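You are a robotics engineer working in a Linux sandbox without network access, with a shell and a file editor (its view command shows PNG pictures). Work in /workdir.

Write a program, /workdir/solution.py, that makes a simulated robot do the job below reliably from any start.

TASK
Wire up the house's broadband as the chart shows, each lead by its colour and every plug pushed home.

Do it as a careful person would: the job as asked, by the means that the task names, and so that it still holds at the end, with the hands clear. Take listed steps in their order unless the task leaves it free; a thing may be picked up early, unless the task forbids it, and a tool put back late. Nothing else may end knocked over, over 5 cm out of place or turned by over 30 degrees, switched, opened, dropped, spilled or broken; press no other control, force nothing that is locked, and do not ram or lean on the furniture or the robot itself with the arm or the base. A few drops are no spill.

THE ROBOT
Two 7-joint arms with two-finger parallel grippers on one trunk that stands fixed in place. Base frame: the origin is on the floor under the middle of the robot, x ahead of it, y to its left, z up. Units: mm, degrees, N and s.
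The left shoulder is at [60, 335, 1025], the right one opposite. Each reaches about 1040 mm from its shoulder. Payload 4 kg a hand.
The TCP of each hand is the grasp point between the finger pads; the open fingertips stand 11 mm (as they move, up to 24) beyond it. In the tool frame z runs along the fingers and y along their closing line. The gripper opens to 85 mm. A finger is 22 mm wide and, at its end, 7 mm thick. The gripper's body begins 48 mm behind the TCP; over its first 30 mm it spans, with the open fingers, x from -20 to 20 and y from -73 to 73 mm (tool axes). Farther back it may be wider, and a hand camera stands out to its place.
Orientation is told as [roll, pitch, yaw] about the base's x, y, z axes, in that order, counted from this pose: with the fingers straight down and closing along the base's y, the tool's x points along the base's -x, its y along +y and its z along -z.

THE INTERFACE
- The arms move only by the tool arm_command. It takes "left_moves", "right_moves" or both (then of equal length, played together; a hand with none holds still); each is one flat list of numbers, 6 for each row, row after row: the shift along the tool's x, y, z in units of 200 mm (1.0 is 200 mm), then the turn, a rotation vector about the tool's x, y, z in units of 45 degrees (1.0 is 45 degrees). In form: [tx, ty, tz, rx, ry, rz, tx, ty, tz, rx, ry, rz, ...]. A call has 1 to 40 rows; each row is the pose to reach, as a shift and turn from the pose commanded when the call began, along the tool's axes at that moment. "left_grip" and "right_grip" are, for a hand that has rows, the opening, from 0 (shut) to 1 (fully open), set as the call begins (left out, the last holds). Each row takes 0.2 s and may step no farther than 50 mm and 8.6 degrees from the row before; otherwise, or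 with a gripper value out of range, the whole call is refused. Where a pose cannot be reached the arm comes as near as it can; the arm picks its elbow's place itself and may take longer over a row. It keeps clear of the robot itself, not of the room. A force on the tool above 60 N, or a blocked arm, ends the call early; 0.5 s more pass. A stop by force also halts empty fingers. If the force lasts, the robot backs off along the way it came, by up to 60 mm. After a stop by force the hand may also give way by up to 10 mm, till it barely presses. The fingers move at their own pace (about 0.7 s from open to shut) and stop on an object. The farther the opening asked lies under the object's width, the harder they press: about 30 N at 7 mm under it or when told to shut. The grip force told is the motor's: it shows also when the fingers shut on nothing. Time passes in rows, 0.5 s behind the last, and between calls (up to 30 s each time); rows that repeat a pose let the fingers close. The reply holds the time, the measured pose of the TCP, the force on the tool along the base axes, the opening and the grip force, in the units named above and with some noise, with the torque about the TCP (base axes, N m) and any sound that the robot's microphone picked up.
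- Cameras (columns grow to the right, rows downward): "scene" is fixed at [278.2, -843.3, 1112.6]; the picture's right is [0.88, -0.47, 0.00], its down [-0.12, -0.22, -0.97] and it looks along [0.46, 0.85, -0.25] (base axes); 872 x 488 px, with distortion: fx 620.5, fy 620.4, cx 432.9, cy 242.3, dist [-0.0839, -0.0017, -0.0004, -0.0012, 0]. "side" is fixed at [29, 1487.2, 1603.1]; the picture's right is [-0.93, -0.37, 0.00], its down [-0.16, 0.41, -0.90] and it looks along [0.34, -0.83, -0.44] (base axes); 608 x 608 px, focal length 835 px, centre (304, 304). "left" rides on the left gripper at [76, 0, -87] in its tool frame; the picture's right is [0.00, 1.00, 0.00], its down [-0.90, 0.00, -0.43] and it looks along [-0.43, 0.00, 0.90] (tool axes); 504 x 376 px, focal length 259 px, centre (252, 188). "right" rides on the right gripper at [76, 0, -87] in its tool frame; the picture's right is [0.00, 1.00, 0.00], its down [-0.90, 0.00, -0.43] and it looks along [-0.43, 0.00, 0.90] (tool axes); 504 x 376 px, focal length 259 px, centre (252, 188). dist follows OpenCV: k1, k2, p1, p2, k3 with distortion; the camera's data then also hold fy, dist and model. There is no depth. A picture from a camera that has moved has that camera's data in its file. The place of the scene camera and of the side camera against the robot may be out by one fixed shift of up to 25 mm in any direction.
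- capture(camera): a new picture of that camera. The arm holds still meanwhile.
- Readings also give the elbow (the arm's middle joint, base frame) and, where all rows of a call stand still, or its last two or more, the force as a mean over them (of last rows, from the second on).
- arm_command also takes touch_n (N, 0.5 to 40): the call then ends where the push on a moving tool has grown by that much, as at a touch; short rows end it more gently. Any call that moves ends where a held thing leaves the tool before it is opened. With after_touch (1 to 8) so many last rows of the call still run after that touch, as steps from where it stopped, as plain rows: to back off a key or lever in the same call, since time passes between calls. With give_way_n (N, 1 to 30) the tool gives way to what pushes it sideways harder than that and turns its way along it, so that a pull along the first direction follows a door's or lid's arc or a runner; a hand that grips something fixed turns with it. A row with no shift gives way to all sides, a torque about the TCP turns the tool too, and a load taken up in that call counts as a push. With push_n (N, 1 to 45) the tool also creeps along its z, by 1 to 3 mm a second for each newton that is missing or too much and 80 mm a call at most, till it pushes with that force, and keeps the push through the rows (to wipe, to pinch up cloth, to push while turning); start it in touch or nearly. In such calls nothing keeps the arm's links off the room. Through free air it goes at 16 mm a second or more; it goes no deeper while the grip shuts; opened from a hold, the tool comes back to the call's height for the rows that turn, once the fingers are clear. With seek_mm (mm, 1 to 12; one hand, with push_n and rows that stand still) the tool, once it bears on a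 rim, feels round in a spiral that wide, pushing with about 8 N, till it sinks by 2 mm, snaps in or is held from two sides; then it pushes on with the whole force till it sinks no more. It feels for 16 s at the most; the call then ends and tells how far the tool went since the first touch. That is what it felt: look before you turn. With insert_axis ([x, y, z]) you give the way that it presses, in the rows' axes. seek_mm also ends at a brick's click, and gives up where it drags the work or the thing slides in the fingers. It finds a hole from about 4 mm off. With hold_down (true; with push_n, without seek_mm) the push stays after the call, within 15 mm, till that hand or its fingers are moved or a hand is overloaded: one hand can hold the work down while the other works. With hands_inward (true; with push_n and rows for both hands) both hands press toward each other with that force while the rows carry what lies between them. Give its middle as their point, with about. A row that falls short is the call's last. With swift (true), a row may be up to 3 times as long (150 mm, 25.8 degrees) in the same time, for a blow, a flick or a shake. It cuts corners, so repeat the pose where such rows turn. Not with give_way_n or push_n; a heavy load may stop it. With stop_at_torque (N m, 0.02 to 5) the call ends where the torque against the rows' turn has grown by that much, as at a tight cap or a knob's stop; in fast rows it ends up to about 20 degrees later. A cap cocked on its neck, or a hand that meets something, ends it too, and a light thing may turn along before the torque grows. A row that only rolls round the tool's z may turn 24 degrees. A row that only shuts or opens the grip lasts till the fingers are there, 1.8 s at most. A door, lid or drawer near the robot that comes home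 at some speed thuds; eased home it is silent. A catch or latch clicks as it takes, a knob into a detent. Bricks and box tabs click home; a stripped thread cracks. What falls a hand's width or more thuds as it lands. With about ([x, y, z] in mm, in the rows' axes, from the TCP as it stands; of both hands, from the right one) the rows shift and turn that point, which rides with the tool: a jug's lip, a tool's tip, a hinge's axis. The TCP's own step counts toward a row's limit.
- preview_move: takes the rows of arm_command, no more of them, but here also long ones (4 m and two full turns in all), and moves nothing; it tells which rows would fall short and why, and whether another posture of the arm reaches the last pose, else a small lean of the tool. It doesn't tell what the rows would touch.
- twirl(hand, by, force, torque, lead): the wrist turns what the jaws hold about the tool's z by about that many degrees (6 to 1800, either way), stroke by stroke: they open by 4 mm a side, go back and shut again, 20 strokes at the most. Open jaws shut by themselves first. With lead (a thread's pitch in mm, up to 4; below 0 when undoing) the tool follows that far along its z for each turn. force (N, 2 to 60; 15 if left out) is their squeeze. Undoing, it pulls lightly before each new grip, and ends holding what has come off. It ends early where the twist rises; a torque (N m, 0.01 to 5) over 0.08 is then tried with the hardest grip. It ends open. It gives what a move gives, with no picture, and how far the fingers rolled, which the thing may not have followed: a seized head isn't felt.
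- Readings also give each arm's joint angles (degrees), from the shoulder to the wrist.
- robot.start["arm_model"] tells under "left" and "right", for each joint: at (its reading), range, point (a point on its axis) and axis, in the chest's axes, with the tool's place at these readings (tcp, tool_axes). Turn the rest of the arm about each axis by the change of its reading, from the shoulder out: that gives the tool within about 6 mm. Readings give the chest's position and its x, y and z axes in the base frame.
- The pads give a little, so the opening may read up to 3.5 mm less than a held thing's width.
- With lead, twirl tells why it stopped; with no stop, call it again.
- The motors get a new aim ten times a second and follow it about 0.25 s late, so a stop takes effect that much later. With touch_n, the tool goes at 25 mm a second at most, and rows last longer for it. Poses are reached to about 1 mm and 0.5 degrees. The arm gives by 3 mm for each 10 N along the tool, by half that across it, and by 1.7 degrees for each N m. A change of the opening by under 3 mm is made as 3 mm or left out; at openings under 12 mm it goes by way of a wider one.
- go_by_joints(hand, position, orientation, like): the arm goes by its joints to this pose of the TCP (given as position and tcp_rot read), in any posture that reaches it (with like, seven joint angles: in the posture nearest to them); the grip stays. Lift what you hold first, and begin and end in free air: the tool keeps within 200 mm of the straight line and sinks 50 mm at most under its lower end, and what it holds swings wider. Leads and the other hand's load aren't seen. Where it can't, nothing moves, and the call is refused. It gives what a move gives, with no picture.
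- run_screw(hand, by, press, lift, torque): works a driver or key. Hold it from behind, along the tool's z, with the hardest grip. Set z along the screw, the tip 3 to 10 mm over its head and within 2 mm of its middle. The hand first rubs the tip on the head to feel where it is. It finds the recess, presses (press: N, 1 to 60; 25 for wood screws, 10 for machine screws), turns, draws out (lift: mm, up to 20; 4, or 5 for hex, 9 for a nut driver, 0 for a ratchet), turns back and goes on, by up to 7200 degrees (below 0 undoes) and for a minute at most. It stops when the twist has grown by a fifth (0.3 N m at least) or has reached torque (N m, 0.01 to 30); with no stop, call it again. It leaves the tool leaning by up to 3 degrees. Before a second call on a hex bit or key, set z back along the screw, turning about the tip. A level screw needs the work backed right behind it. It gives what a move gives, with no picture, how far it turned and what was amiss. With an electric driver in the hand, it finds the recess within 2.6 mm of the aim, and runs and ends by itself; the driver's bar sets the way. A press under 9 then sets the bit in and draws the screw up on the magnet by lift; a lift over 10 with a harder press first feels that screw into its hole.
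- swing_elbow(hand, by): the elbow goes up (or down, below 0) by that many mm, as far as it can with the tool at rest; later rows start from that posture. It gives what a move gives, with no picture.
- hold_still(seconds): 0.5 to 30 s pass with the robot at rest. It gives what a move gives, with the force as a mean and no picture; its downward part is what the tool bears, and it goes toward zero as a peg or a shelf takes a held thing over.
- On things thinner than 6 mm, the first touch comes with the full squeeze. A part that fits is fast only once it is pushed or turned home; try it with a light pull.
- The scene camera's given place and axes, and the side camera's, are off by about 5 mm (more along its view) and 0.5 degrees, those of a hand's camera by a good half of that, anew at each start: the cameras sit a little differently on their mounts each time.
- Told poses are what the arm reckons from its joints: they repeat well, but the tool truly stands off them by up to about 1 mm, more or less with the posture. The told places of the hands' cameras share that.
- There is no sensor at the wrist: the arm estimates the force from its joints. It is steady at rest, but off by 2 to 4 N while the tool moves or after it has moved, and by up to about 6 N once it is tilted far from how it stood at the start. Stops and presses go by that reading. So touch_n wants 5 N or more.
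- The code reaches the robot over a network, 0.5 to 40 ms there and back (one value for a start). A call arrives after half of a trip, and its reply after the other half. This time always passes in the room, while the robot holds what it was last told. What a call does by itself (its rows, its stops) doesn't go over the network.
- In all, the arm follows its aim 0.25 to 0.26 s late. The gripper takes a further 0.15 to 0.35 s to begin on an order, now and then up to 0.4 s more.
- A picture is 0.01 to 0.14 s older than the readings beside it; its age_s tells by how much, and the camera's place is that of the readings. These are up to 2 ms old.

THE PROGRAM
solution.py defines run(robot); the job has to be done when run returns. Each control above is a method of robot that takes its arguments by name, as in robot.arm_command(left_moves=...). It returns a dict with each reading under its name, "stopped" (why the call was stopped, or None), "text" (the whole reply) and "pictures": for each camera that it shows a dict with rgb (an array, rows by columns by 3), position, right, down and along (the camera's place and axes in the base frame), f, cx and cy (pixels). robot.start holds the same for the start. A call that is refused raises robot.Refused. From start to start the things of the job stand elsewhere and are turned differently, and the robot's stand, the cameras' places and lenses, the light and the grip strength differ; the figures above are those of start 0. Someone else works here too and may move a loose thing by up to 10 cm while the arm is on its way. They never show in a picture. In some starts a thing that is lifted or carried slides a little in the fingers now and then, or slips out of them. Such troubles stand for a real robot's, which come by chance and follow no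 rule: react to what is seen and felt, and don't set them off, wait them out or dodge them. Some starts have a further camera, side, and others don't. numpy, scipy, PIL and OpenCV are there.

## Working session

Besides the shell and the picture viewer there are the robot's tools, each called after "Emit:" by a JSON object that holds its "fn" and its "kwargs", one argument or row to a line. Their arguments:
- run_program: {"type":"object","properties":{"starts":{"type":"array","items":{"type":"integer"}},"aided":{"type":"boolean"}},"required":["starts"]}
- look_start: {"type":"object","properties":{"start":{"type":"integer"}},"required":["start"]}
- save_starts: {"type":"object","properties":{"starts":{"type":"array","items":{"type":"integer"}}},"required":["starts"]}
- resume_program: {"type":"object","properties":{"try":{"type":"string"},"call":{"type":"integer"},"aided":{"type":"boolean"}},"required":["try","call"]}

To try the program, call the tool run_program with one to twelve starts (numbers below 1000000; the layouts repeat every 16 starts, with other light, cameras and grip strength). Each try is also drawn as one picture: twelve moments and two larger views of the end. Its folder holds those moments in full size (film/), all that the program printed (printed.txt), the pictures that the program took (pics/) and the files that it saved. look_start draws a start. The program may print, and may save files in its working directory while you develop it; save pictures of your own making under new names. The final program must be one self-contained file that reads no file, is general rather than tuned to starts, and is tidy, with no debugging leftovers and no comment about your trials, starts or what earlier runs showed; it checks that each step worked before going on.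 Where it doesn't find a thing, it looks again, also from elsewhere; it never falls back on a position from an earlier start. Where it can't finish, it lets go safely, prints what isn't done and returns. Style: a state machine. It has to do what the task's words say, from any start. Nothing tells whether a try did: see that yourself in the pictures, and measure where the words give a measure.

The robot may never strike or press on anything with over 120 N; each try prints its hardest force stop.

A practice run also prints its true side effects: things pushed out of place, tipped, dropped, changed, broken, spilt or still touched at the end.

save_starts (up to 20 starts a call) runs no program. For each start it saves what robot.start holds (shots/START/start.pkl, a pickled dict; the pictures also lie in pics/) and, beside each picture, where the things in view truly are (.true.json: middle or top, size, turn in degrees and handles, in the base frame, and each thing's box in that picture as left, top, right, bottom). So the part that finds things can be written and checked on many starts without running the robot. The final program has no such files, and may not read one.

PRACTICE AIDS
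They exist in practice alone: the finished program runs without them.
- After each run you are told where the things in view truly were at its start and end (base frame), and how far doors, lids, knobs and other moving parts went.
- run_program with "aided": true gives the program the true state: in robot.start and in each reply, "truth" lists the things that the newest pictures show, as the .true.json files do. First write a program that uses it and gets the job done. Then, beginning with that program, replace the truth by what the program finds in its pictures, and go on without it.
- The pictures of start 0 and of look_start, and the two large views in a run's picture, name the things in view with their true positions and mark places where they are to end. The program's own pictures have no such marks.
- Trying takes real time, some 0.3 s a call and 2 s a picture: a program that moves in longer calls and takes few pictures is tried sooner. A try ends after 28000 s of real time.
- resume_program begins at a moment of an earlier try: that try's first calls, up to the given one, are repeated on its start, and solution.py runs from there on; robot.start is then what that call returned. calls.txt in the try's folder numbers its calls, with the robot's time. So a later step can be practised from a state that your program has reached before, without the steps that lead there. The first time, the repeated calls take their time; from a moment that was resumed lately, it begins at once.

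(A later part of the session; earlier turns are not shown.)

Emit:
{"fn": "run_program", "kwargs": {
  "starts": [7008,7009,7010,7011,7012,7013,7014,7015]
}}

```text
start 7008: the program ran to its end; ended at 459 s after 316 calls; force stops 0; side effects: none; picture: runs/026_start7008/film.png
truly, at the start (base frame, mm): yellow lead middle [571.0, 457.0, 760.0]; yellow plug middle [680.0, 505.0, 748.0], turned -157.0 degrees; yellow plug middle [694.0, 447.0, 749.0], turned -5.0 degrees; black lead middle [643.0, 387.0, 743.0]; black plug middle [765.0, 380.0, 746.0], turned -106.0 degrees; black plug middle [747.0, 325.0, 746.0], turned -107.0 degrees; blue lead middle [729.0, -376.0, 743.0]; blue plug middle [853.0, -372.0, 746.0], turned -102.0 degrees; blue plug middle [841.0, -429.0, 746.0], turned -102.0 degrees; green lead middle [513.0, -255.0, 742.0]; green plug middle [633.0, -226.0, 746.0], turned -90.0 degrees; green plug middle [633.0, -284.0, 746.0], turned -90.0 degrees
truly, at the end (base frame, mm): yellow lead middle [558.0, 124.0, 767.0]; yellow plug middle [667.0, 226.0, 788.0], turned -90.0 degrees; yellow plug middle [666.0, 23.0, 788.0], turned -90.0 degrees; black lead middle [550.0, 107.0, 761.0]; black plug middle [665.0, 145.0, 788.0], turned -90.0 degrees; black plug middle [665.0, 73.0, 788.0], turned -90.0 degrees; blue lead middle [557.0, -126.0, 767.0]; blue plug middle [666.0, -27.0, 788.0], turned -90.0 degrees; blue plug middle [666.0, -224.0, 788.0], turned -90.0 degrees; green lead middle [550.0, -114.0, 761.0]; green plug middle [666.0, -77.0, 788.0], turned -90.0 degrees; green plug middle [666.0, -152.0, 788.0], turned -90.0 degrees
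green: LAN 2 to DOWNSTAIRS
blue: LAN 1 to UPSTAIRS
yellow: LINE to WAN
black: POWER 12 V to ROUTER 12 V
all plugs are home

start 7009: the program ran to its end; ended at 566 s after 368 calls; force stops 0; side effects: none; picture: runs/026_start7009/film.png
truly, at the start (base frame, mm): yellow lead middle [565.0, 484.0, 743.0]; yellow plug middle [687.0, 459.0, 746.0], turned -115.0 degrees; yellow plug middle [662.0, 406.0, 746.0], turned -115.0 degrees; black lead middle [677.0, 444.0, 749.0]; black plug middle [798.0, 447.0, 746.0], turned -103.0 degrees; black plug middle [785.0, 391.0, 746.0], turned -103.0 degrees; blue lead middle [733.0, -482.0, 743.0]; blue plug middle [821.0, -395.0, 746.0], turned -59.0 degrees; blue plug middle [852.0, -445.0, 746.0], turned -59.0 degrees; green lead middle [681.0, -355.0, 743.0]; green plug middle [779.0, -279.0, 746.0], turned -66.0 degrees; green plug middle [803.0, -332.0, 746.0], turned -66.0 degrees
truly, at the end (base frame, mm): yellow lead middle [557.0, 173.0, 770.0]; yellow plug middle [666.0, 276.0, 788.0], turned -90.0 degrees; yellow plug middle [666.0, 73.0, 788.0], turned -90.0 degrees; black lead middle [551.0, 158.0, 762.0]; black plug middle [665.0, 195.0, 788.0], turned -90.0 degrees; black plug middle [665.0, 123.0, 788.0], turned -90.0 degrees; blue lead middle [557.0, -76.0, 767.0]; blue plug middle [666.0, 23.0, 788.0], turned -90.0 degrees; blue plug middle [666.0, -174.0, 788.0], turned -90.0 degrees; green lead middle [550.0, -66.0, 761.0]; green plug middle [666.0, -27.0, 788.0], turned -90.0 degrees; green plug middle [666.0, -102.0, 788.0], turned -90.0 degrees
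green: LAN 2 to DOWNSTAIRS
blue: LAN 1 to UPSTAIRS
yellow: LINE to WAN
black: POWER 12 V to ROUTER 12 V
grasp (yellow): the left hand stopped 33 mm off its aim
all plugs are home

start 7010: the program ran to its end; ended at 439 s after 302 calls; force stops 0; side effects: none; picture: runs/026_start7010/film.png
truly, at the start (base frame, mm): yellow lead middle [606.0, 356.0, 743.0]; yellow plug middle [715.0, 417.0, 746.0], turned -74.0 degrees; yellow plug middle [731.0, 361.0, 746.0], turned -74.0 degrees; black lead middle [661.0, 206.0, 743.0]; black plug middle [747.0, 294.0, 746.0], turned -58.0 degrees; black plug middle [778.0, 245.0, 746.0], turned -58.0 degrees; blue lead middle [742.0, -617.0, 743.0]; blue plug middle [826.0, -525.0, 746.0], turned -56.0 degrees; blue plug middle [858.0, -574.0, 746.0], turned -56.0 degrees; green lead middle [593.0, -478.0, 743.0]; green plug middle [712.0, -443.0, 746.0], turned -87.0 degrees; green plug middle [714.0, -501.0, 746.0], turned -88.0 degrees
truly, at the end (base frame, mm): yellow lead middle [558.0, 23.0, 767.0]; yellow plug middle [666.0, 126.0, 788.0], turned -90.0 degrees; yellow plug middle [666.0, -77.0, 788.0], turned -90.0 degrees; black lead middle [550.0, 7.0, 761.0]; black plug middle [665.0, 45.0, 788.0], turned -90.0 degrees; black plug middle [665.0, -27.0, 788.0], turned -90.0 degrees; blue lead middle [557.0, -226.0, 767.0]; blue plug middle [666.0, -127.0, 788.0], turned -90.0 degrees; blue plug middle [666.0, -324.0, 788.0], turned -90.0 degrees; green lead middle [550.0, -214.0, 761.0]; green plug middle [666.0, -177.0, 788.0], turned -90.0 degrees; green plug middle [666.0, -252.0, 788.0], turned -90.0 degrees
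green: LAN 2 to DOWNSTAIRS
blue: LAN 1 to UPSTAIRS
yellow: LINE to WAN
black: POWER 12 V to ROUTER 12 V
all plugs are home

start 7011: the program ran to its end; ended at 473 s after 314 calls; force stops 0; side effects: none; picture: runs/026_start7011/film.png
truly, at the start (base frame, mm): yellow lead middle [747.0, 454.0, 743.0]; yellow plug middle [871.0, 442.0, 746.0], turned -109.0 degrees; yellow plug middle [852.0, 387.0, 746.0], turned -109.0 degrees; black lead middle [629.0, 364.0, 743.0]; black plug middle [751.0, 374.0, 746.0], turned -99.0 degrees; black plug middle [742.0, 317.0, 746.0], turned -99.0 degrees; blue lead middle [733.0, -404.0, 743.0]; blue plug middle [847.0, -345.0, 746.0], turned -99.0 degrees; blue plug middle [838.0, -402.0, 746.0], turned -99.0 degrees; green lead middle [566.0, -364.0, 743.0]; green plug middle [685.0, -329.0, 746.0], turned -87.0 degrees; green plug middle [688.0, -387.0, 746.0], turned -87.0 degrees
truly, at the end (base frame, mm): yellow lead middle [558.0, 124.0, 767.0]; yellow plug middle [667.0, 226.0, 788.0], turned -90.0 degrees; yellow plug middle [666.0, 23.0, 788.0], turned -90.0 degrees; black lead middle [550.0, 107.0, 761.0]; black plug middle [665.0, 145.0, 788.0], turned -90.0 degrees; black plug middle [665.0, 73.0, 788.0], turned -90.0 degrees; blue lead middle [561.0, -141.0, 768.0]; blue plug middle [666.0, -27.0, 788.0], turned -90.0 degrees; blue plug middle [666.0, -224.0, 788.0], turned -90.0 degrees; green lead middle [550.0, -117.0, 761.0]; green plug middle [666.0, -77.0, 788.0], turned -90.0 degrees; green plug middle [666.0, -152.0, 788.0], turned -90.0 degrees
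green: LAN 2 to DOWNSTAIRS
blue: LAN 1 to UPSTAIRS
yellow: LINE to WAN
black: POWER 12 V to ROUTER 12 V
all plugs are home

start 7012: the program ran to its end; ended at 453 s after 308 calls; force stops 0; side effects: none; picture: runs/026_start7012/film.png
truly, at the start (base frame, mm): yellow lead middle [558.0, 453.0, 743.0]; yellow plug middle [674.0, 500.0, 746.0], turned -81.0 degrees; yellow plug middle [682.0, 443.0, 746.0], turned -81.0 degrees; black lead middle [643.0, 383.0, 743.0]; black plug middle [765.0, 387.0, 746.0], turned -102.0 degrees; black plug middle [753.0, 330.0, 746.0], turned -102.0 degrees; blue lead middle [711.0, -472.0, 743.0]; blue plug middle [824.0, -419.0, 746.0], turned -79.0 degrees; blue plug middle [835.0, -476.0, 746.0], turned -79.0 degrees; green lead middle [772.0, -344.0, 743.0]; green plug middle [879.0, -281.0, 746.0], turned -73.0 degrees; green plug middle [896.0, -336.0, 746.0], turned -73.0 degrees
truly, at the end (base frame, mm): yellow lead middle [558.0, 124.0, 767.0]; yellow plug middle [667.0, 226.0, 788.0], turned -90.0 degrees; yellow plug middle [666.0, 23.0, 788.0], turned -90.0 degrees; black lead middle [550.0, 107.0, 760.0]; black plug middle [665.0, 145.0, 787.0], turned -90.0 degrees; black plug middle [665.0, 73.0, 788.0], turned -90.0 degrees; blue lead middle [557.0, -126.0, 766.0]; blue plug middle [666.0, -27.0, 788.0], turned -90.0 degrees; blue plug middle [666.0, -224.0, 788.0], turned -90.0 degrees; green lead middle [550.0, -117.0, 761.0]; green plug middle [666.0, -77.0, 788.0], turned -90.0 degrees; green plug middle [666.0, -152.0, 788.0], turned -90.0 degrees
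green: LAN 2 to DOWNSTAIRS
blue: LAN 1 to UPSTAIRS
yellow: LINE to WAN
black: POWER 12 V to ROUTER 12 V
all plugs are home

start 7013: the program ran to its end; ended at 497 s after 332 calls; force stops 0; side effects: none; picture: runs/026_start7013/film.png
truly, at the start (base frame, mm): yellow lead middle [750.0, 396.0, 743.0]; yellow plug middle [831.0, 490.0, 746.0], turned -54.0 degrees; yellow plug middle [865.0, 443.0, 746.0], turned -54.0 degrees; black lead middle [609.0, 375.0, 744.0]; black plug middle [731.0, 381.0, 747.0], turned -101.0 degrees; black plug middle [721.0, 325.0, 746.0], turned -101.0 degrees; blue lead middle [739.0, -490.0, 743.0]; blue plug middle [859.0, -458.0, 746.0], turned -88.0 degrees; blue plug middle [861.0, -516.0, 746.0], turned -88.0 degrees; green lead middle [586.0, -364.0, 743.0]; green plug middle [699.0, -312.0, 746.0], turned -79.0 degrees; green plug middle [710.0, -369.0, 746.0], turned -79.0 degrees
truly, at the end (base frame, mm): yellow lead middle [558.0, 124.0, 767.0]; yellow plug middle [667.0, 226.0, 788.0], turned -90.0 degrees; yellow plug middle [666.0, 23.0, 788.0], turned -90.0 degrees; black lead middle [550.0, 108.0, 761.0]; black plug middle [665.0, 145.0, 788.0], turned -90.0 degrees; black plug middle [665.0, 73.0, 788.0], turned -90.0 degrees; blue lead middle [557.0, -126.0, 767.0]; blue plug middle [666.0, -27.0, 788.0], turned -90.0 degrees; blue plug middle [666.0, -224.0, 788.0], turned -90.0 degrees; green lead middle [550.0, -114.0, 761.0]; green plug middle [666.0, -77.0, 788.0], turned -90.0 degrees; green plug middle [666.0, -152.0, 788.0], turned -90.0 degrees
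green: LAN 2 to DOWNSTAIRS
blue: LAN 1 to UPSTAIRS
yellow: LINE to WAN
black: POWER 12 V to ROUTER 12 V
all plugs are home

start 7014: the program ran to its end; ended at 555 s after 385 calls; force stops 0; side effects: none; picture: runs/026_start7014/film.png
truly, at the start (base frame, mm): yellow lead middle [795.0, 222.0, 783.0]; yellow plug middle [864.0, 309.0, 746.0], turned -56.0 degrees; yellow plug middle [897.0, 261.0, 746.0], turned -56.0 degrees; black lead middle [570.0, 372.0, 743.0]; black plug middle [684.0, 325.0, 746.0], turned -126.0 degrees; black plug middle [649.0, 278.0, 746.0], turned -126.0 degrees; blue lead middle [754.0, -445.0, 743.0]; blue plug middle [863.0, -384.0, 746.0], turned -74.0 degrees; blue plug middle [878.0, -440.0, 746.0], turned -74.0 degrees; green lead middle [611.0, -417.0, 744.0]; green plug middle [730.0, -380.0, 746.0], turned -86.0 degrees; green plug middle [733.0, -437.0, 747.0], turned -87.0 degrees
truly, at the end (base frame, mm): yellow lead middle [556.0, 70.0, 798.0]; yellow plug middle [667.0, 175.0, 788.0], turned -90.0 degrees; yellow plug middle [666.0, -27.0, 788.0], turned -90.0 degrees; black lead middle [550.0, 58.0, 761.0]; black plug middle [665.0, 95.0, 788.0], turned -90.0 degrees; black plug middle [665.0, 23.0, 788.0], turned -90.0 degrees; blue lead middle [557.0, -176.0, 767.0]; blue plug middle [666.0, -77.0, 788.0], turned -90.0 degrees; blue plug middle [666.0, -274.0, 788.0], turned -90.0 degrees; green lead middle [550.0, -164.0, 761.0]; green plug middle [666.0, -127.0, 788.0], turned -90.0 degrees; green plug middle [666.0, -202.0, 788.0], turned -90.0 degrees
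green: LAN 2 to DOWNSTAIRS
blue: LAN 1 to UPSTAIRS
yellow: LINE to WAN
black: POWER 12 V to ROUTER 12 V
carry (yellow): the left hand stopped 206 mm off its aim
insert (yellow): the left hand stopped 10 mm off its aim
all plugs are home

start 7015: the program ran to its end; ended at 418 s after 287 calls; force stops 0; side effects: none; picture: runs/026_start7015/film.png
truly, at the start (base frame, mm): yellow lead middle [760.0, 318.0, 743.0]; yellow plug middle [857.0, 382.0, 746.0], turned -58.0 degrees; yellow plug middle [888.0, 333.0, 746.0], turned -58.0 degrees; black lead middle [521.0, 307.0, 742.0]; black plug middle [626.0, 370.0, 746.0], turned -73.0 degrees; black plug middle [643.0, 315.0, 746.0], turned -73.0 degrees; blue lead middle [761.0, -404.0, 743.0]; blue plug middle [841.0, -304.0, 746.0], turned -62.0 degrees; blue plug middle [868.0, -355.0, 746.0], turned -62.0 degrees; green lead middle [567.0, -382.0, 743.0]; green plug middle [685.0, -343.0, 746.0], turned -85.0 degrees; green plug middle [690.0, -400.0, 746.0], turned -85.0 degrees
truly, at the end (base frame, mm): yellow lead middle [559.0, 133.0, 767.0]; yellow plug middle [666.0, 226.0, 788.0], turned -90.0 degrees; yellow plug middle [666.0, 23.0, 788.0], turned -90.0 degrees; black lead middle [550.0, 107.0, 761.0]; black plug middle [665.0, 145.0, 788.0], turned -90.0 degrees; black plug middle [665.0, 73.0, 788.0], turned -90.0 degrees; blue lead middle [558.0, -133.0, 767.0]; blue plug middle [666.0, -27.0, 788.0], turned -90.0 degrees; blue plug middle [666.0, -224.0, 788.0], turned -90.0 degrees; green lead middle [550.0, -115.0, 761.0]; green plug middle [666.0, -77.0, 788.0], turned -90.0 degrees; green plug middle [666.0, -152.0, 788.0], turned -90.0 degrees
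green: LAN 2 to DOWNSTAIRS
blue: LAN 1 to UPSTAIRS
yellow: LINE to WAN
black: POWER 12 V to ROUTER 12 V
all plugs are home
```

View /workdir/runs/026_start7014/film.png

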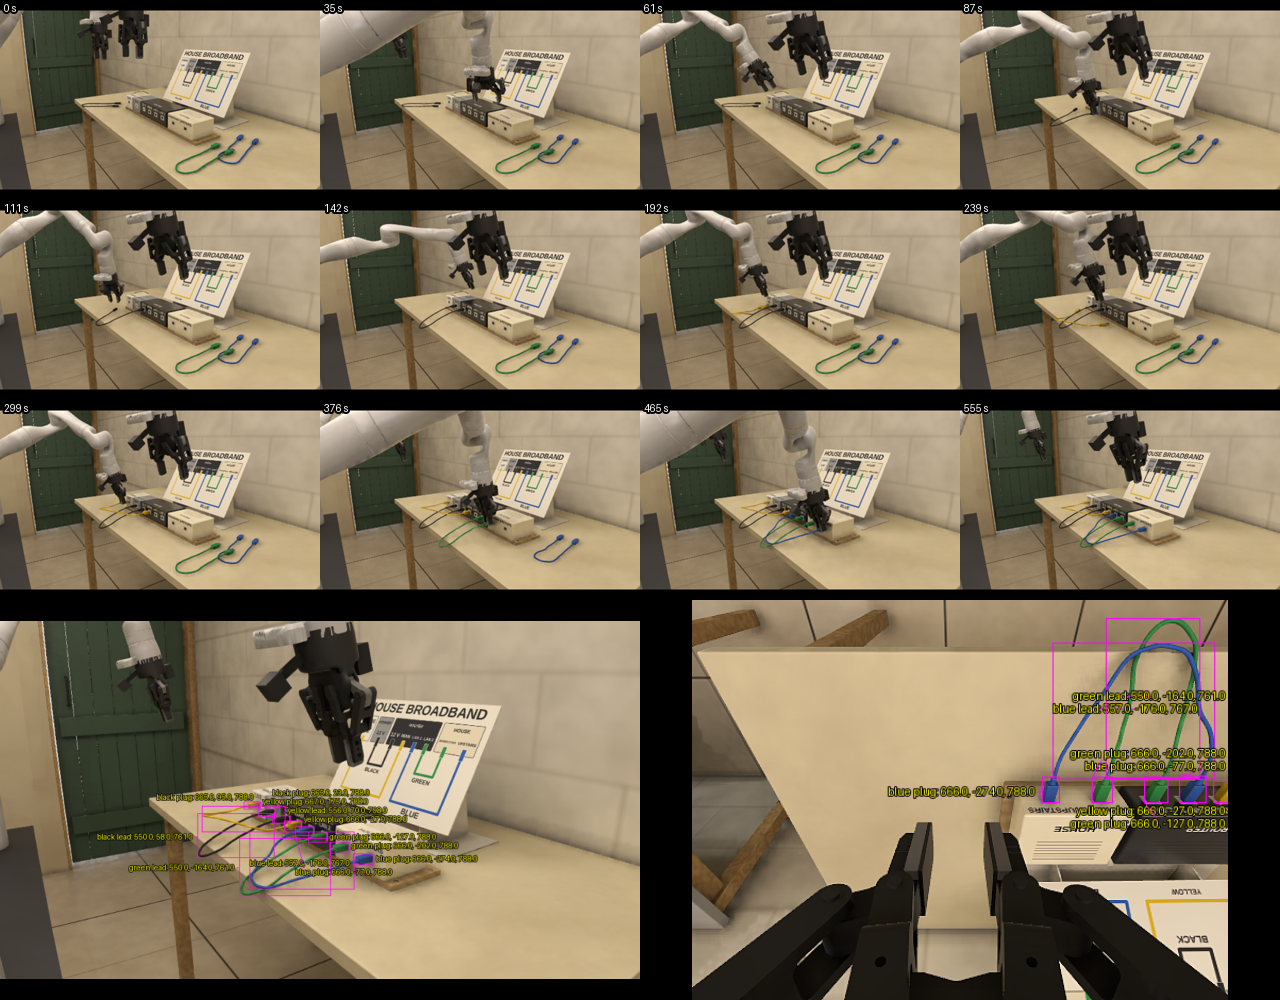

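```bash
cd /workdir; for r in 026_start7014 026_start7009 025_start7000; do echo "== $r"; sed -n 80,215p runs/$r/calls.txt | awk '{d=$2-p; p=$2; if (NR>1) printf "%s:%s ", $1, ($4=="capture"?"C":sprintf("%.1f",d))} END {print ""}'; done
```

```text
== 026_start7014
81:2.6 82:C 83:3.0 84:C 85:3.8 86:C 87:1.4 88:C 89:1.8 90:2.5 91:1.3 92:5.2 93:1.9 94:1.8 95:1.2 96:3.5 97:2.6 98:C 99:3.0 100:C 101:3.0 102:C 103:1.5 104:C 105:0.8 106:2.3 107:1.5 108:1.4 109:1.5 110:2.1 111:2.7 112:C 113:3.0 114:C 115:3.3 116:C 117:1.2 118:C 119:0.9 120:2.3 121:1.5 122:3.5 123:C 124:1.2 125:0.7 126:0.7 127:1.5 128:0.8 129:0.9 130:0.7 131:0.7 132:1.5 133:0.7 134:0.8 135:0.9 136:0.9 137:0.7 138:0.7 139:1.5 140:0.7 141:0.8 142:0.9 143:0.9 144:0.7 145:0.7 146:1.5 147:0.7 148:0.8 149:0.9 150:0.9 151:1.4 152:1.7 153:1.5 154:2.2 155:1.3 156:1.1 157:3.7 158:2.9 159:C 160:3.0 161:C 162:4.2 163:C 164:1.4 165:C 166:0.9 167:2.4 168:1.5 169:3.1 170:C 171:1.1 172:1.6 173:0.7 174:0.7 175:0.7 176:0.9 177:1.1 178:0.8 179:1.5 180:0.7 181:0.7 182:0.7 183:0.8 184:1.2 185:0.9 186:1.7 187:1.1 188:2.9 189:1.9 190:C 191:3.8 192:C 193:4.2 194:C 195:2.1 196:C 197:1.0 198:2.3 199:1.5 200:3.3 201:C 202:1.2 203:0.7 204:0.7 205:1.5 206:0.8 207:0.7 208:0.7 209:0.7 210:1.1 211:0.9 212:1.4 213:1.1 214:2.1 215:2.5 
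== 026_start7009
81:2.7 82:C 83:2.6 84:C 85:3.1 86:C 87:2.1 88:C 89:3.2 90:C 91:1.7 92:C 93:1.9 94:2.6 95:1.3 96:7.7 97:2.0 98:1.3 99:1.1 100:3.8 101:3.3 102:C 103:3.3 104:C 105:3.6 106:C 107:2.1 108:C 109:3.7 110:C 111:2.6 112:C 113:3.8 114:C 115:2.8 116:C 117:3.0 118:C 119:1.8 120:C 121:1.1 122:1.5 123:1.3 124:3.0 125:3.3 126:C 127:3.3 128:C 129:3.5 130:C 131:2.1 132:C 133:3.5 134:C 135:2.5 136:C 137:3.9 138:C 139:2.9 140:C 141:3.0 142:C 143:1.7 144:C 145:1.4 146:2.3 147:1.3 148:3.6 149:2.0 150:0.9 151:1.4 152:1.3 153:3.8 154:3.5 155:C 156:2.7 157:C 158:2.5 159:C 160:1.5 161:C 162:0.8 163:2.9 164:1.6 165:4.5 166:C 167:1.2 168:0.7 169:0.8 170:1.5 171:0.8 172:0.7 173:0.7 174:0.7 175:0.8 176:1.1 177:0.9 178:1.8 179:1.1 180:2.4 181:2.5 182:C 183:3.3 184:C 185:4.5 186:C 187:1.5 188:C 189:0.8 190:2.6 191:2.1 192:3.7 193:C 194:1.2 195:0.7 196:0.7 197:1.6 198:0.7 199:0.7 200:0.7 201:0.8 202:1.1 203:0.9 204:1.8 205:1.1 206:2.2 207:2.0 208:3.1 209:C 210:4.5 211:C 212:4.4 213:C 214:1.5 215:C 
== 025_start7000
81:C 82:3.0 83:C 84:1.4 85:C 86:0.8 87:2.6 88:0.8 89:1.3 90:6.9 91:C 92:1.2 93:0.7 94:0.7 95:1.6 96:0.7 97:0.7 98:0.7 99:0.9 100:1.0 101:1.7 102:1.7 103:2.2 104:1.3 105:1.2 106:3.7 107:2.9 108:C 109:2.8 110:C 111:3.9 112:C 113:1.4 114:C 115:0.9 116:2.3 117:0.7 118:1.5 119:2.7 120:C 121:1.3 122:0.8 123:0.7 124:1.5 125:0.7 126:0.7 127:0.7 128:0.8 129:0.7 130:0.7 131:0.7 132:0.8 133:0.9 134:1.7 135:1.1 136:2.2 137:2.7 138:C 139:3.5 140:C 141:4.1 142:C 143:1.5 144:C 145:0.9 146:2.7 147:1.5 148:3.3 149:C 150:1.2 151:0.7 152:1.6 153:0.7 154:0.7 155:0.7 156:0.8 157:0.7 158:0.9 159:0.9 160:1.8 161:1.1 162:2.2 163:2.3 164:2.1 165:C 166:3.6 167:C 168:3.2 169:C 170:1.6 171:C 172:0.8 173:2.7 174:1.5 175:4.7 176:C 177:1.2 178:0.7 179:0.7 180:1.6 181:0.7 182:0.7 183:0.7 184:0.7 185:0.8 186:0.7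 187:0.7 188:0.9 189:1.8 190:1.1 191:2.2 192:2.7 193:C 194:2.8 195:C 196:4.9 197:C 198:1.4 199:C 200:0.8 201:2.6 202:0.7 203:1.3 204:3.1 205:C 206:1.2 207:1.5 208:0.7 209:0.8 210:0.7 211:0.7 212:1.1 213:0.9 214:1.8 215:1.1 
```

```bash
cd /workdir && cat > exp_text.py <<'E'
def run(robot):
    print("stopped:", robot.start["stopped"])
    print("\n".join(l for l in robot.start["text"].splitlines() if not l.startswith(("right", "chest"))))
E
cp exp_text.py solution.py
```

```text
(no output)
```

Emit:
{"fn": "resume_program", "kwargs": {
  "try": "026_start7014",
  "call": 108
}}

```text
start 7014: the program ran to its end; ended at 179 s after 0 calls; force stops 0; side effects: none; picture: runs/027_start7014/film.png
truly, at the start (base frame, mm): yellow lead middle [795.0, 222.0, 783.0]; yellow plug middle [864.0, 309.0, 746.0], turned -56.0 degrees; yellow plug middle [897.0, 261.0, 746.0], turned -56.0 degrees; black lead middle [570.0, 372.0, 743.0]; black plug middle [684.0, 325.0, 746.0], turned -126.0 degrees; black plug middle [649.0, 278.0, 746.0], turned -126.0 degrees; blue lead middle [754.0, -445.0, 743.0]; blue plug middle [863.0, -384.0, 746.0], turned -74.0 degrees; blue plug middle [878.0, -440.0, 746.0], turned -74.0 degrees; green lead middle [611.0, -417.0, 744.0]; green plug middle [730.0, -380.0, 746.0], turned -86.0 degrees; green plug middle [733.0, -437.0, 747.0], turned -87.0 degrees
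truly, at the end (base frame, mm): yellow lead middle [546.0, 177.0, 754.0]; yellow plug middle [661.0, 235.0, 747.0], turned -73.0 degrees; yellow plug middle [654.0, 177.0, 763.0], turned -84.0 degrees; black lead middle [550.0, 57.0, 761.0]; black plug middle [665.0, 95.0, 788.0], turned -90.0 degrees; black plug middle [665.0, 23.0, 788.0], turned -90.0 degrees; blue lead middle [754.0, -445.0, 743.0]; blue plug middle [863.0, -384.0, 746.0], turned -74.0 degrees; blue plug middle [878.0, -440.0, 746.0], turned -74.0 degrees; green lead middle [611.0, -417.0, 744.0]; green plug middle [730.0, -380.0, 746.0], turned -86.0 degrees; green plug middle [733.0, -437.0, 747.0], turned -87.0 degrees; wiring chart middle [967.0, -76.0, 898.0], turned -89.0 degrees
stopped: stopped in row 5 (left hand): the held thing left the tool; the commanded pose is now the measured one
time_s: 179.4
left_position: [639.6, 174.8, 834.1]
left_tcp_rot: [0.2, -22.7, 7.7]
left_force: [0.9, 0.0, -0.4]
left_moment: [0.17, 0.11, -0.11]
left_grip_width: 0.0
left_grip_force: 26.0
left_joint angles: [-11.3, 55.6, -57.3, 94.0, -101.5, -56.0, -83.8]
left_elbow: [396.0, 405.9, 1267.0]
left joints allow a turn about the tool's z of: [260.0, -140.0]
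stopped in row 5 (left hand): the held thing left the tool; the commanded pose is now the measured one
```

Emit:
{"fn": "resume_program", "kwargs": {
  "try": "026_start7014",
  "call": 151
}}

```text
start 7014: the program ran to its end; ended at 227 s after 0 calls; force stops 0; side effects: bb yellow b is still touched; picture: runs/028_start7014/film.png
truly, at the start (base frame, mm): yellow lead middle [795.0, 222.0, 783.0]; yellow plug middle [864.0, 309.0, 746.0], turned -56.0 degrees; yellow plug middle [897.0, 261.0, 746.0], turned -56.0 degrees; black lead middle [570.0, 372.0, 743.0]; black plug middle [684.0, 325.0, 746.0], turned -126.0 degrees; black plug middle [649.0, 278.0, 746.0], turned -126.0 degrees; blue lead middle [754.0, -445.0, 743.0]; blue plug middle [863.0, -384.0, 746.0], turned -74.0 degrees; blue plug middle [878.0, -440.0, 746.0], turned -74.0 degrees; green lead middle [611.0, -417.0, 744.0]; green plug middle [730.0, -380.0, 746.0], turned -86.0 degrees; green plug middle [733.0, -437.0, 747.0], turned -87.0 degrees
truly, at the end (base frame, mm): yellow lead middle [526.0, 51.0, 767.0]; yellow plug middle [617.0, 195.0, 747.0], turned -46.0 degrees; yellow plug middle [642.0, -34.0, 786.0], turned -90.0 degrees; black lead middle [550.0, 57.0, 761.0]; black plug middle [665.0, 95.0, 788.0], turned -90.0 degrees; blue lead middle [754.0, -445.0, 743.0]; blue plug middle [863.0, -384.0, 746.0], turned -74.0 degrees; blue plug middle [878.0, -440.0, 746.0], turned -74.0 degrees; green lead middle [611.0, -417.0, 744.0]; green plug middle [730.0, -380.0, 746.0], turned -86.0 degrees; green plug middle [733.0, -437.0, 747.0], turned -87.0 degrees; wiring chart middle [967.0, -76.0, 898.0], turned -89.0 degrees
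stopped: None
time_s: 227.2
left_position: [631.4, -34.1, 808.5]
left_tcp_rot: [0.0, -17.0, 0.3]
left_force: [0.4, 0.1, -0.4]
left_moment: [0.17, 0.04, -0.16]
left_grip_width: 16.0
left_grip_force: 34.2
left_joint angles: [13.1, 67.7, -59.8, 67.7, -106.2, -68.3, -75.8]
left_elbow: [439.0, 249.9, 1189.0]
left joints allow a turn about the tool's z of: [250.0, -130.0]
```

Emit:
{"fn": "resume_program", "kwargs": {
  "try": "026_start7009",
  "call": 122
}}

```text
start 7009: the program ran to its end; ended at 206 s after 0 calls; force stops 0; side effects: none; picture: runs/029_start7009/film.png
truly, at the start (base frame, mm): yellow lead middle [565.0, 484.0, 743.0]; yellow plug middle [687.0, 459.0, 746.0], turned -115.0 degrees; yellow plug middle [662.0, 406.0, 746.0], turned -115.0 degrees; black lead middle [677.0, 444.0, 749.0]; black plug middle [798.0, 447.0, 746.0], turned -103.0 degrees; black plug middle [785.0, 391.0, 746.0], turned -103.0 degrees; blue lead middle [733.0, -482.0, 743.0]; blue plug middle [821.0, -395.0, 746.0], turned -59.0 degrees; blue plug middle [852.0, -445.0, 746.0], turned -59.0 degrees; green lead middle [681.0, -355.0, 743.0]; green plug middle [779.0, -279.0, 746.0], turned -66.0 degrees; green plug middle [803.0, -332.0, 746.0], turned -66.0 degrees
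truly, at the end (base frame, mm): yellow lead middle [489.0, 341.0, 754.0]; yellow plug middle [604.0, 342.0, 764.0], turned -168.0 degrees; yellow plug middle [615.0, 341.0, 748.0], turned 156.0 degrees; black lead middle [550.0, 158.0, 765.0]; black plug middle [665.0, 195.0, 788.0], turned -91.0 degrees; black plug middle [665.0, 123.0, 788.0], turned -90.0 degrees; blue lead middle [733.0, -482.0, 743.0]; blue plug middle [821.0, -395.0, 746.0], turned -59.0 degrees; blue plug middle [852.0, -445.0, 746.0], turned -59.0 degrees; green lead middle [681.0, -355.0, 743.0]; green plug middle [779.0, -279.0, 746.0], turned -66.0 degrees; green plug middle [803.0, -332.0, 746.0], turned -66.0 degrees; wiring chart middle [962.0, 118.0, 898.0], turned -81.0 degrees
stopped: stopped in row 5 (left hand): the force on the tool changed by as much as was asked; the commanded pose now lies on the row's line, as far along as the tool got
time_s: 205.8
left_position: [590.0, 339.5, 812.1]
left_tcp_rot: [-0.1, -33.0, -0.8]
left_force: [0.5, 0.6, -3.8]
left_moment: [-0.22, -0.38, -0.17]
left_grip_width: 36.8
left_grip_force: 0.0
left_joint angles: [-42.6, 58.0, -64.1, 121.4, -66.3, -46.6, -92.3]
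left_elbow: [314.1, 575.9, 1253.1]
left joints allow a turn about the tool's z of: [360.0, -120.0]
stopped in row 5 (left hand): the force on the tool changed by as much as was asked; the commanded pose now lies on the row's line, as far along as the tool got
```

Emit:
{"fn": "resume_program", "kwargs": {
  "try": "025_start7000",
  "call": 100
}}

```text
start 7000: the program ran to its end; ended at 159 s after 0 calls; force stops 0; side effects: bb yellow b is still touched; picture: runs/030_start7000/film.png
truly, at the start (base frame, mm): yellow lead middle [696.0, 505.0, 743.0]; yellow plug middle [820.0, 497.0, 746.0], turned -107.0 degrees; yellow plug middle [803.0, 442.0, 746.0], turned -107.0 degrees; black lead middle [688.0, 312.0, 743.0]; black plug middle [781.0, 383.0, 746.0], turned -58.0 degrees; black plug middle [812.0, 334.0, 746.0], turned -58.0 degrees; blue lead middle [544.0, -416.0, 743.0]; blue plug middle [665.0, -447.0, 746.0], turned -119.0 degrees; blue plug middle [637.0, -497.0, 746.0], turned -119.0 degrees; green lead middle [566.0, -324.0, 743.0]; green plug middle [688.0, -305.0, 746.0], turned -94.0 degrees; green plug middle [684.0, -363.0, 746.0], turned -94.0 degrees
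truly, at the end (base frame, mm): yellow lead middle [535.0, 120.0, 753.0]; yellow plug middle [602.0, 276.0, 746.0], turned -42.0 degrees; yellow plug middle [662.0, 23.0, 787.0], turned -90.0 degrees; black lead middle [551.0, 120.0, 762.0]; black plug middle [665.0, 145.0, 788.0], turned -90.0 degrees; black plug middle [665.0, 73.0, 788.0], turned -90.0 degrees; blue lead middle [544.0, -416.0, 743.0]; blue plug middle [665.0, -447.0, 746.0], turned -119.0 degrees; blue plug middle [637.0, -497.0, 746.0], turned -119.0 degrees; green lead middle [566.0, -324.0, 743.0]; green plug middle [688.0, -305.0, 746.0], turned -94.0 degrees; green plug middle [684.0, -363.0, 746.0], turned -94.0 degrees; wiring chart middle [1001.0, -14.0, 898.0], turned -102.0 degrees
stopped: None
time_s: 159.0
left_position: [651.7, 23.3, 809.5]
left_tcp_rot: [-0.3, -17.7, 0.0]
left_force: [19.7, -6.7, -4.5]
left_moment: [0.06, 0.0, -0.22]
left_grip_width: 15.9
left_grip_force: 43.8
left_joint angles: [4.7, 67.8, -63.6, 73.2, -102.4, -67.3, -74.1]
left_elbow: [447.0, 307.0, 1189.0]
left joints allow a turn about the tool's z of: [250.0, -140.0]
```

```bash
cd /workdir && cp final_025.py solution.py && cmp solution.py runs/026_start7015/solution.py && echo restored
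```

```text
restored
```

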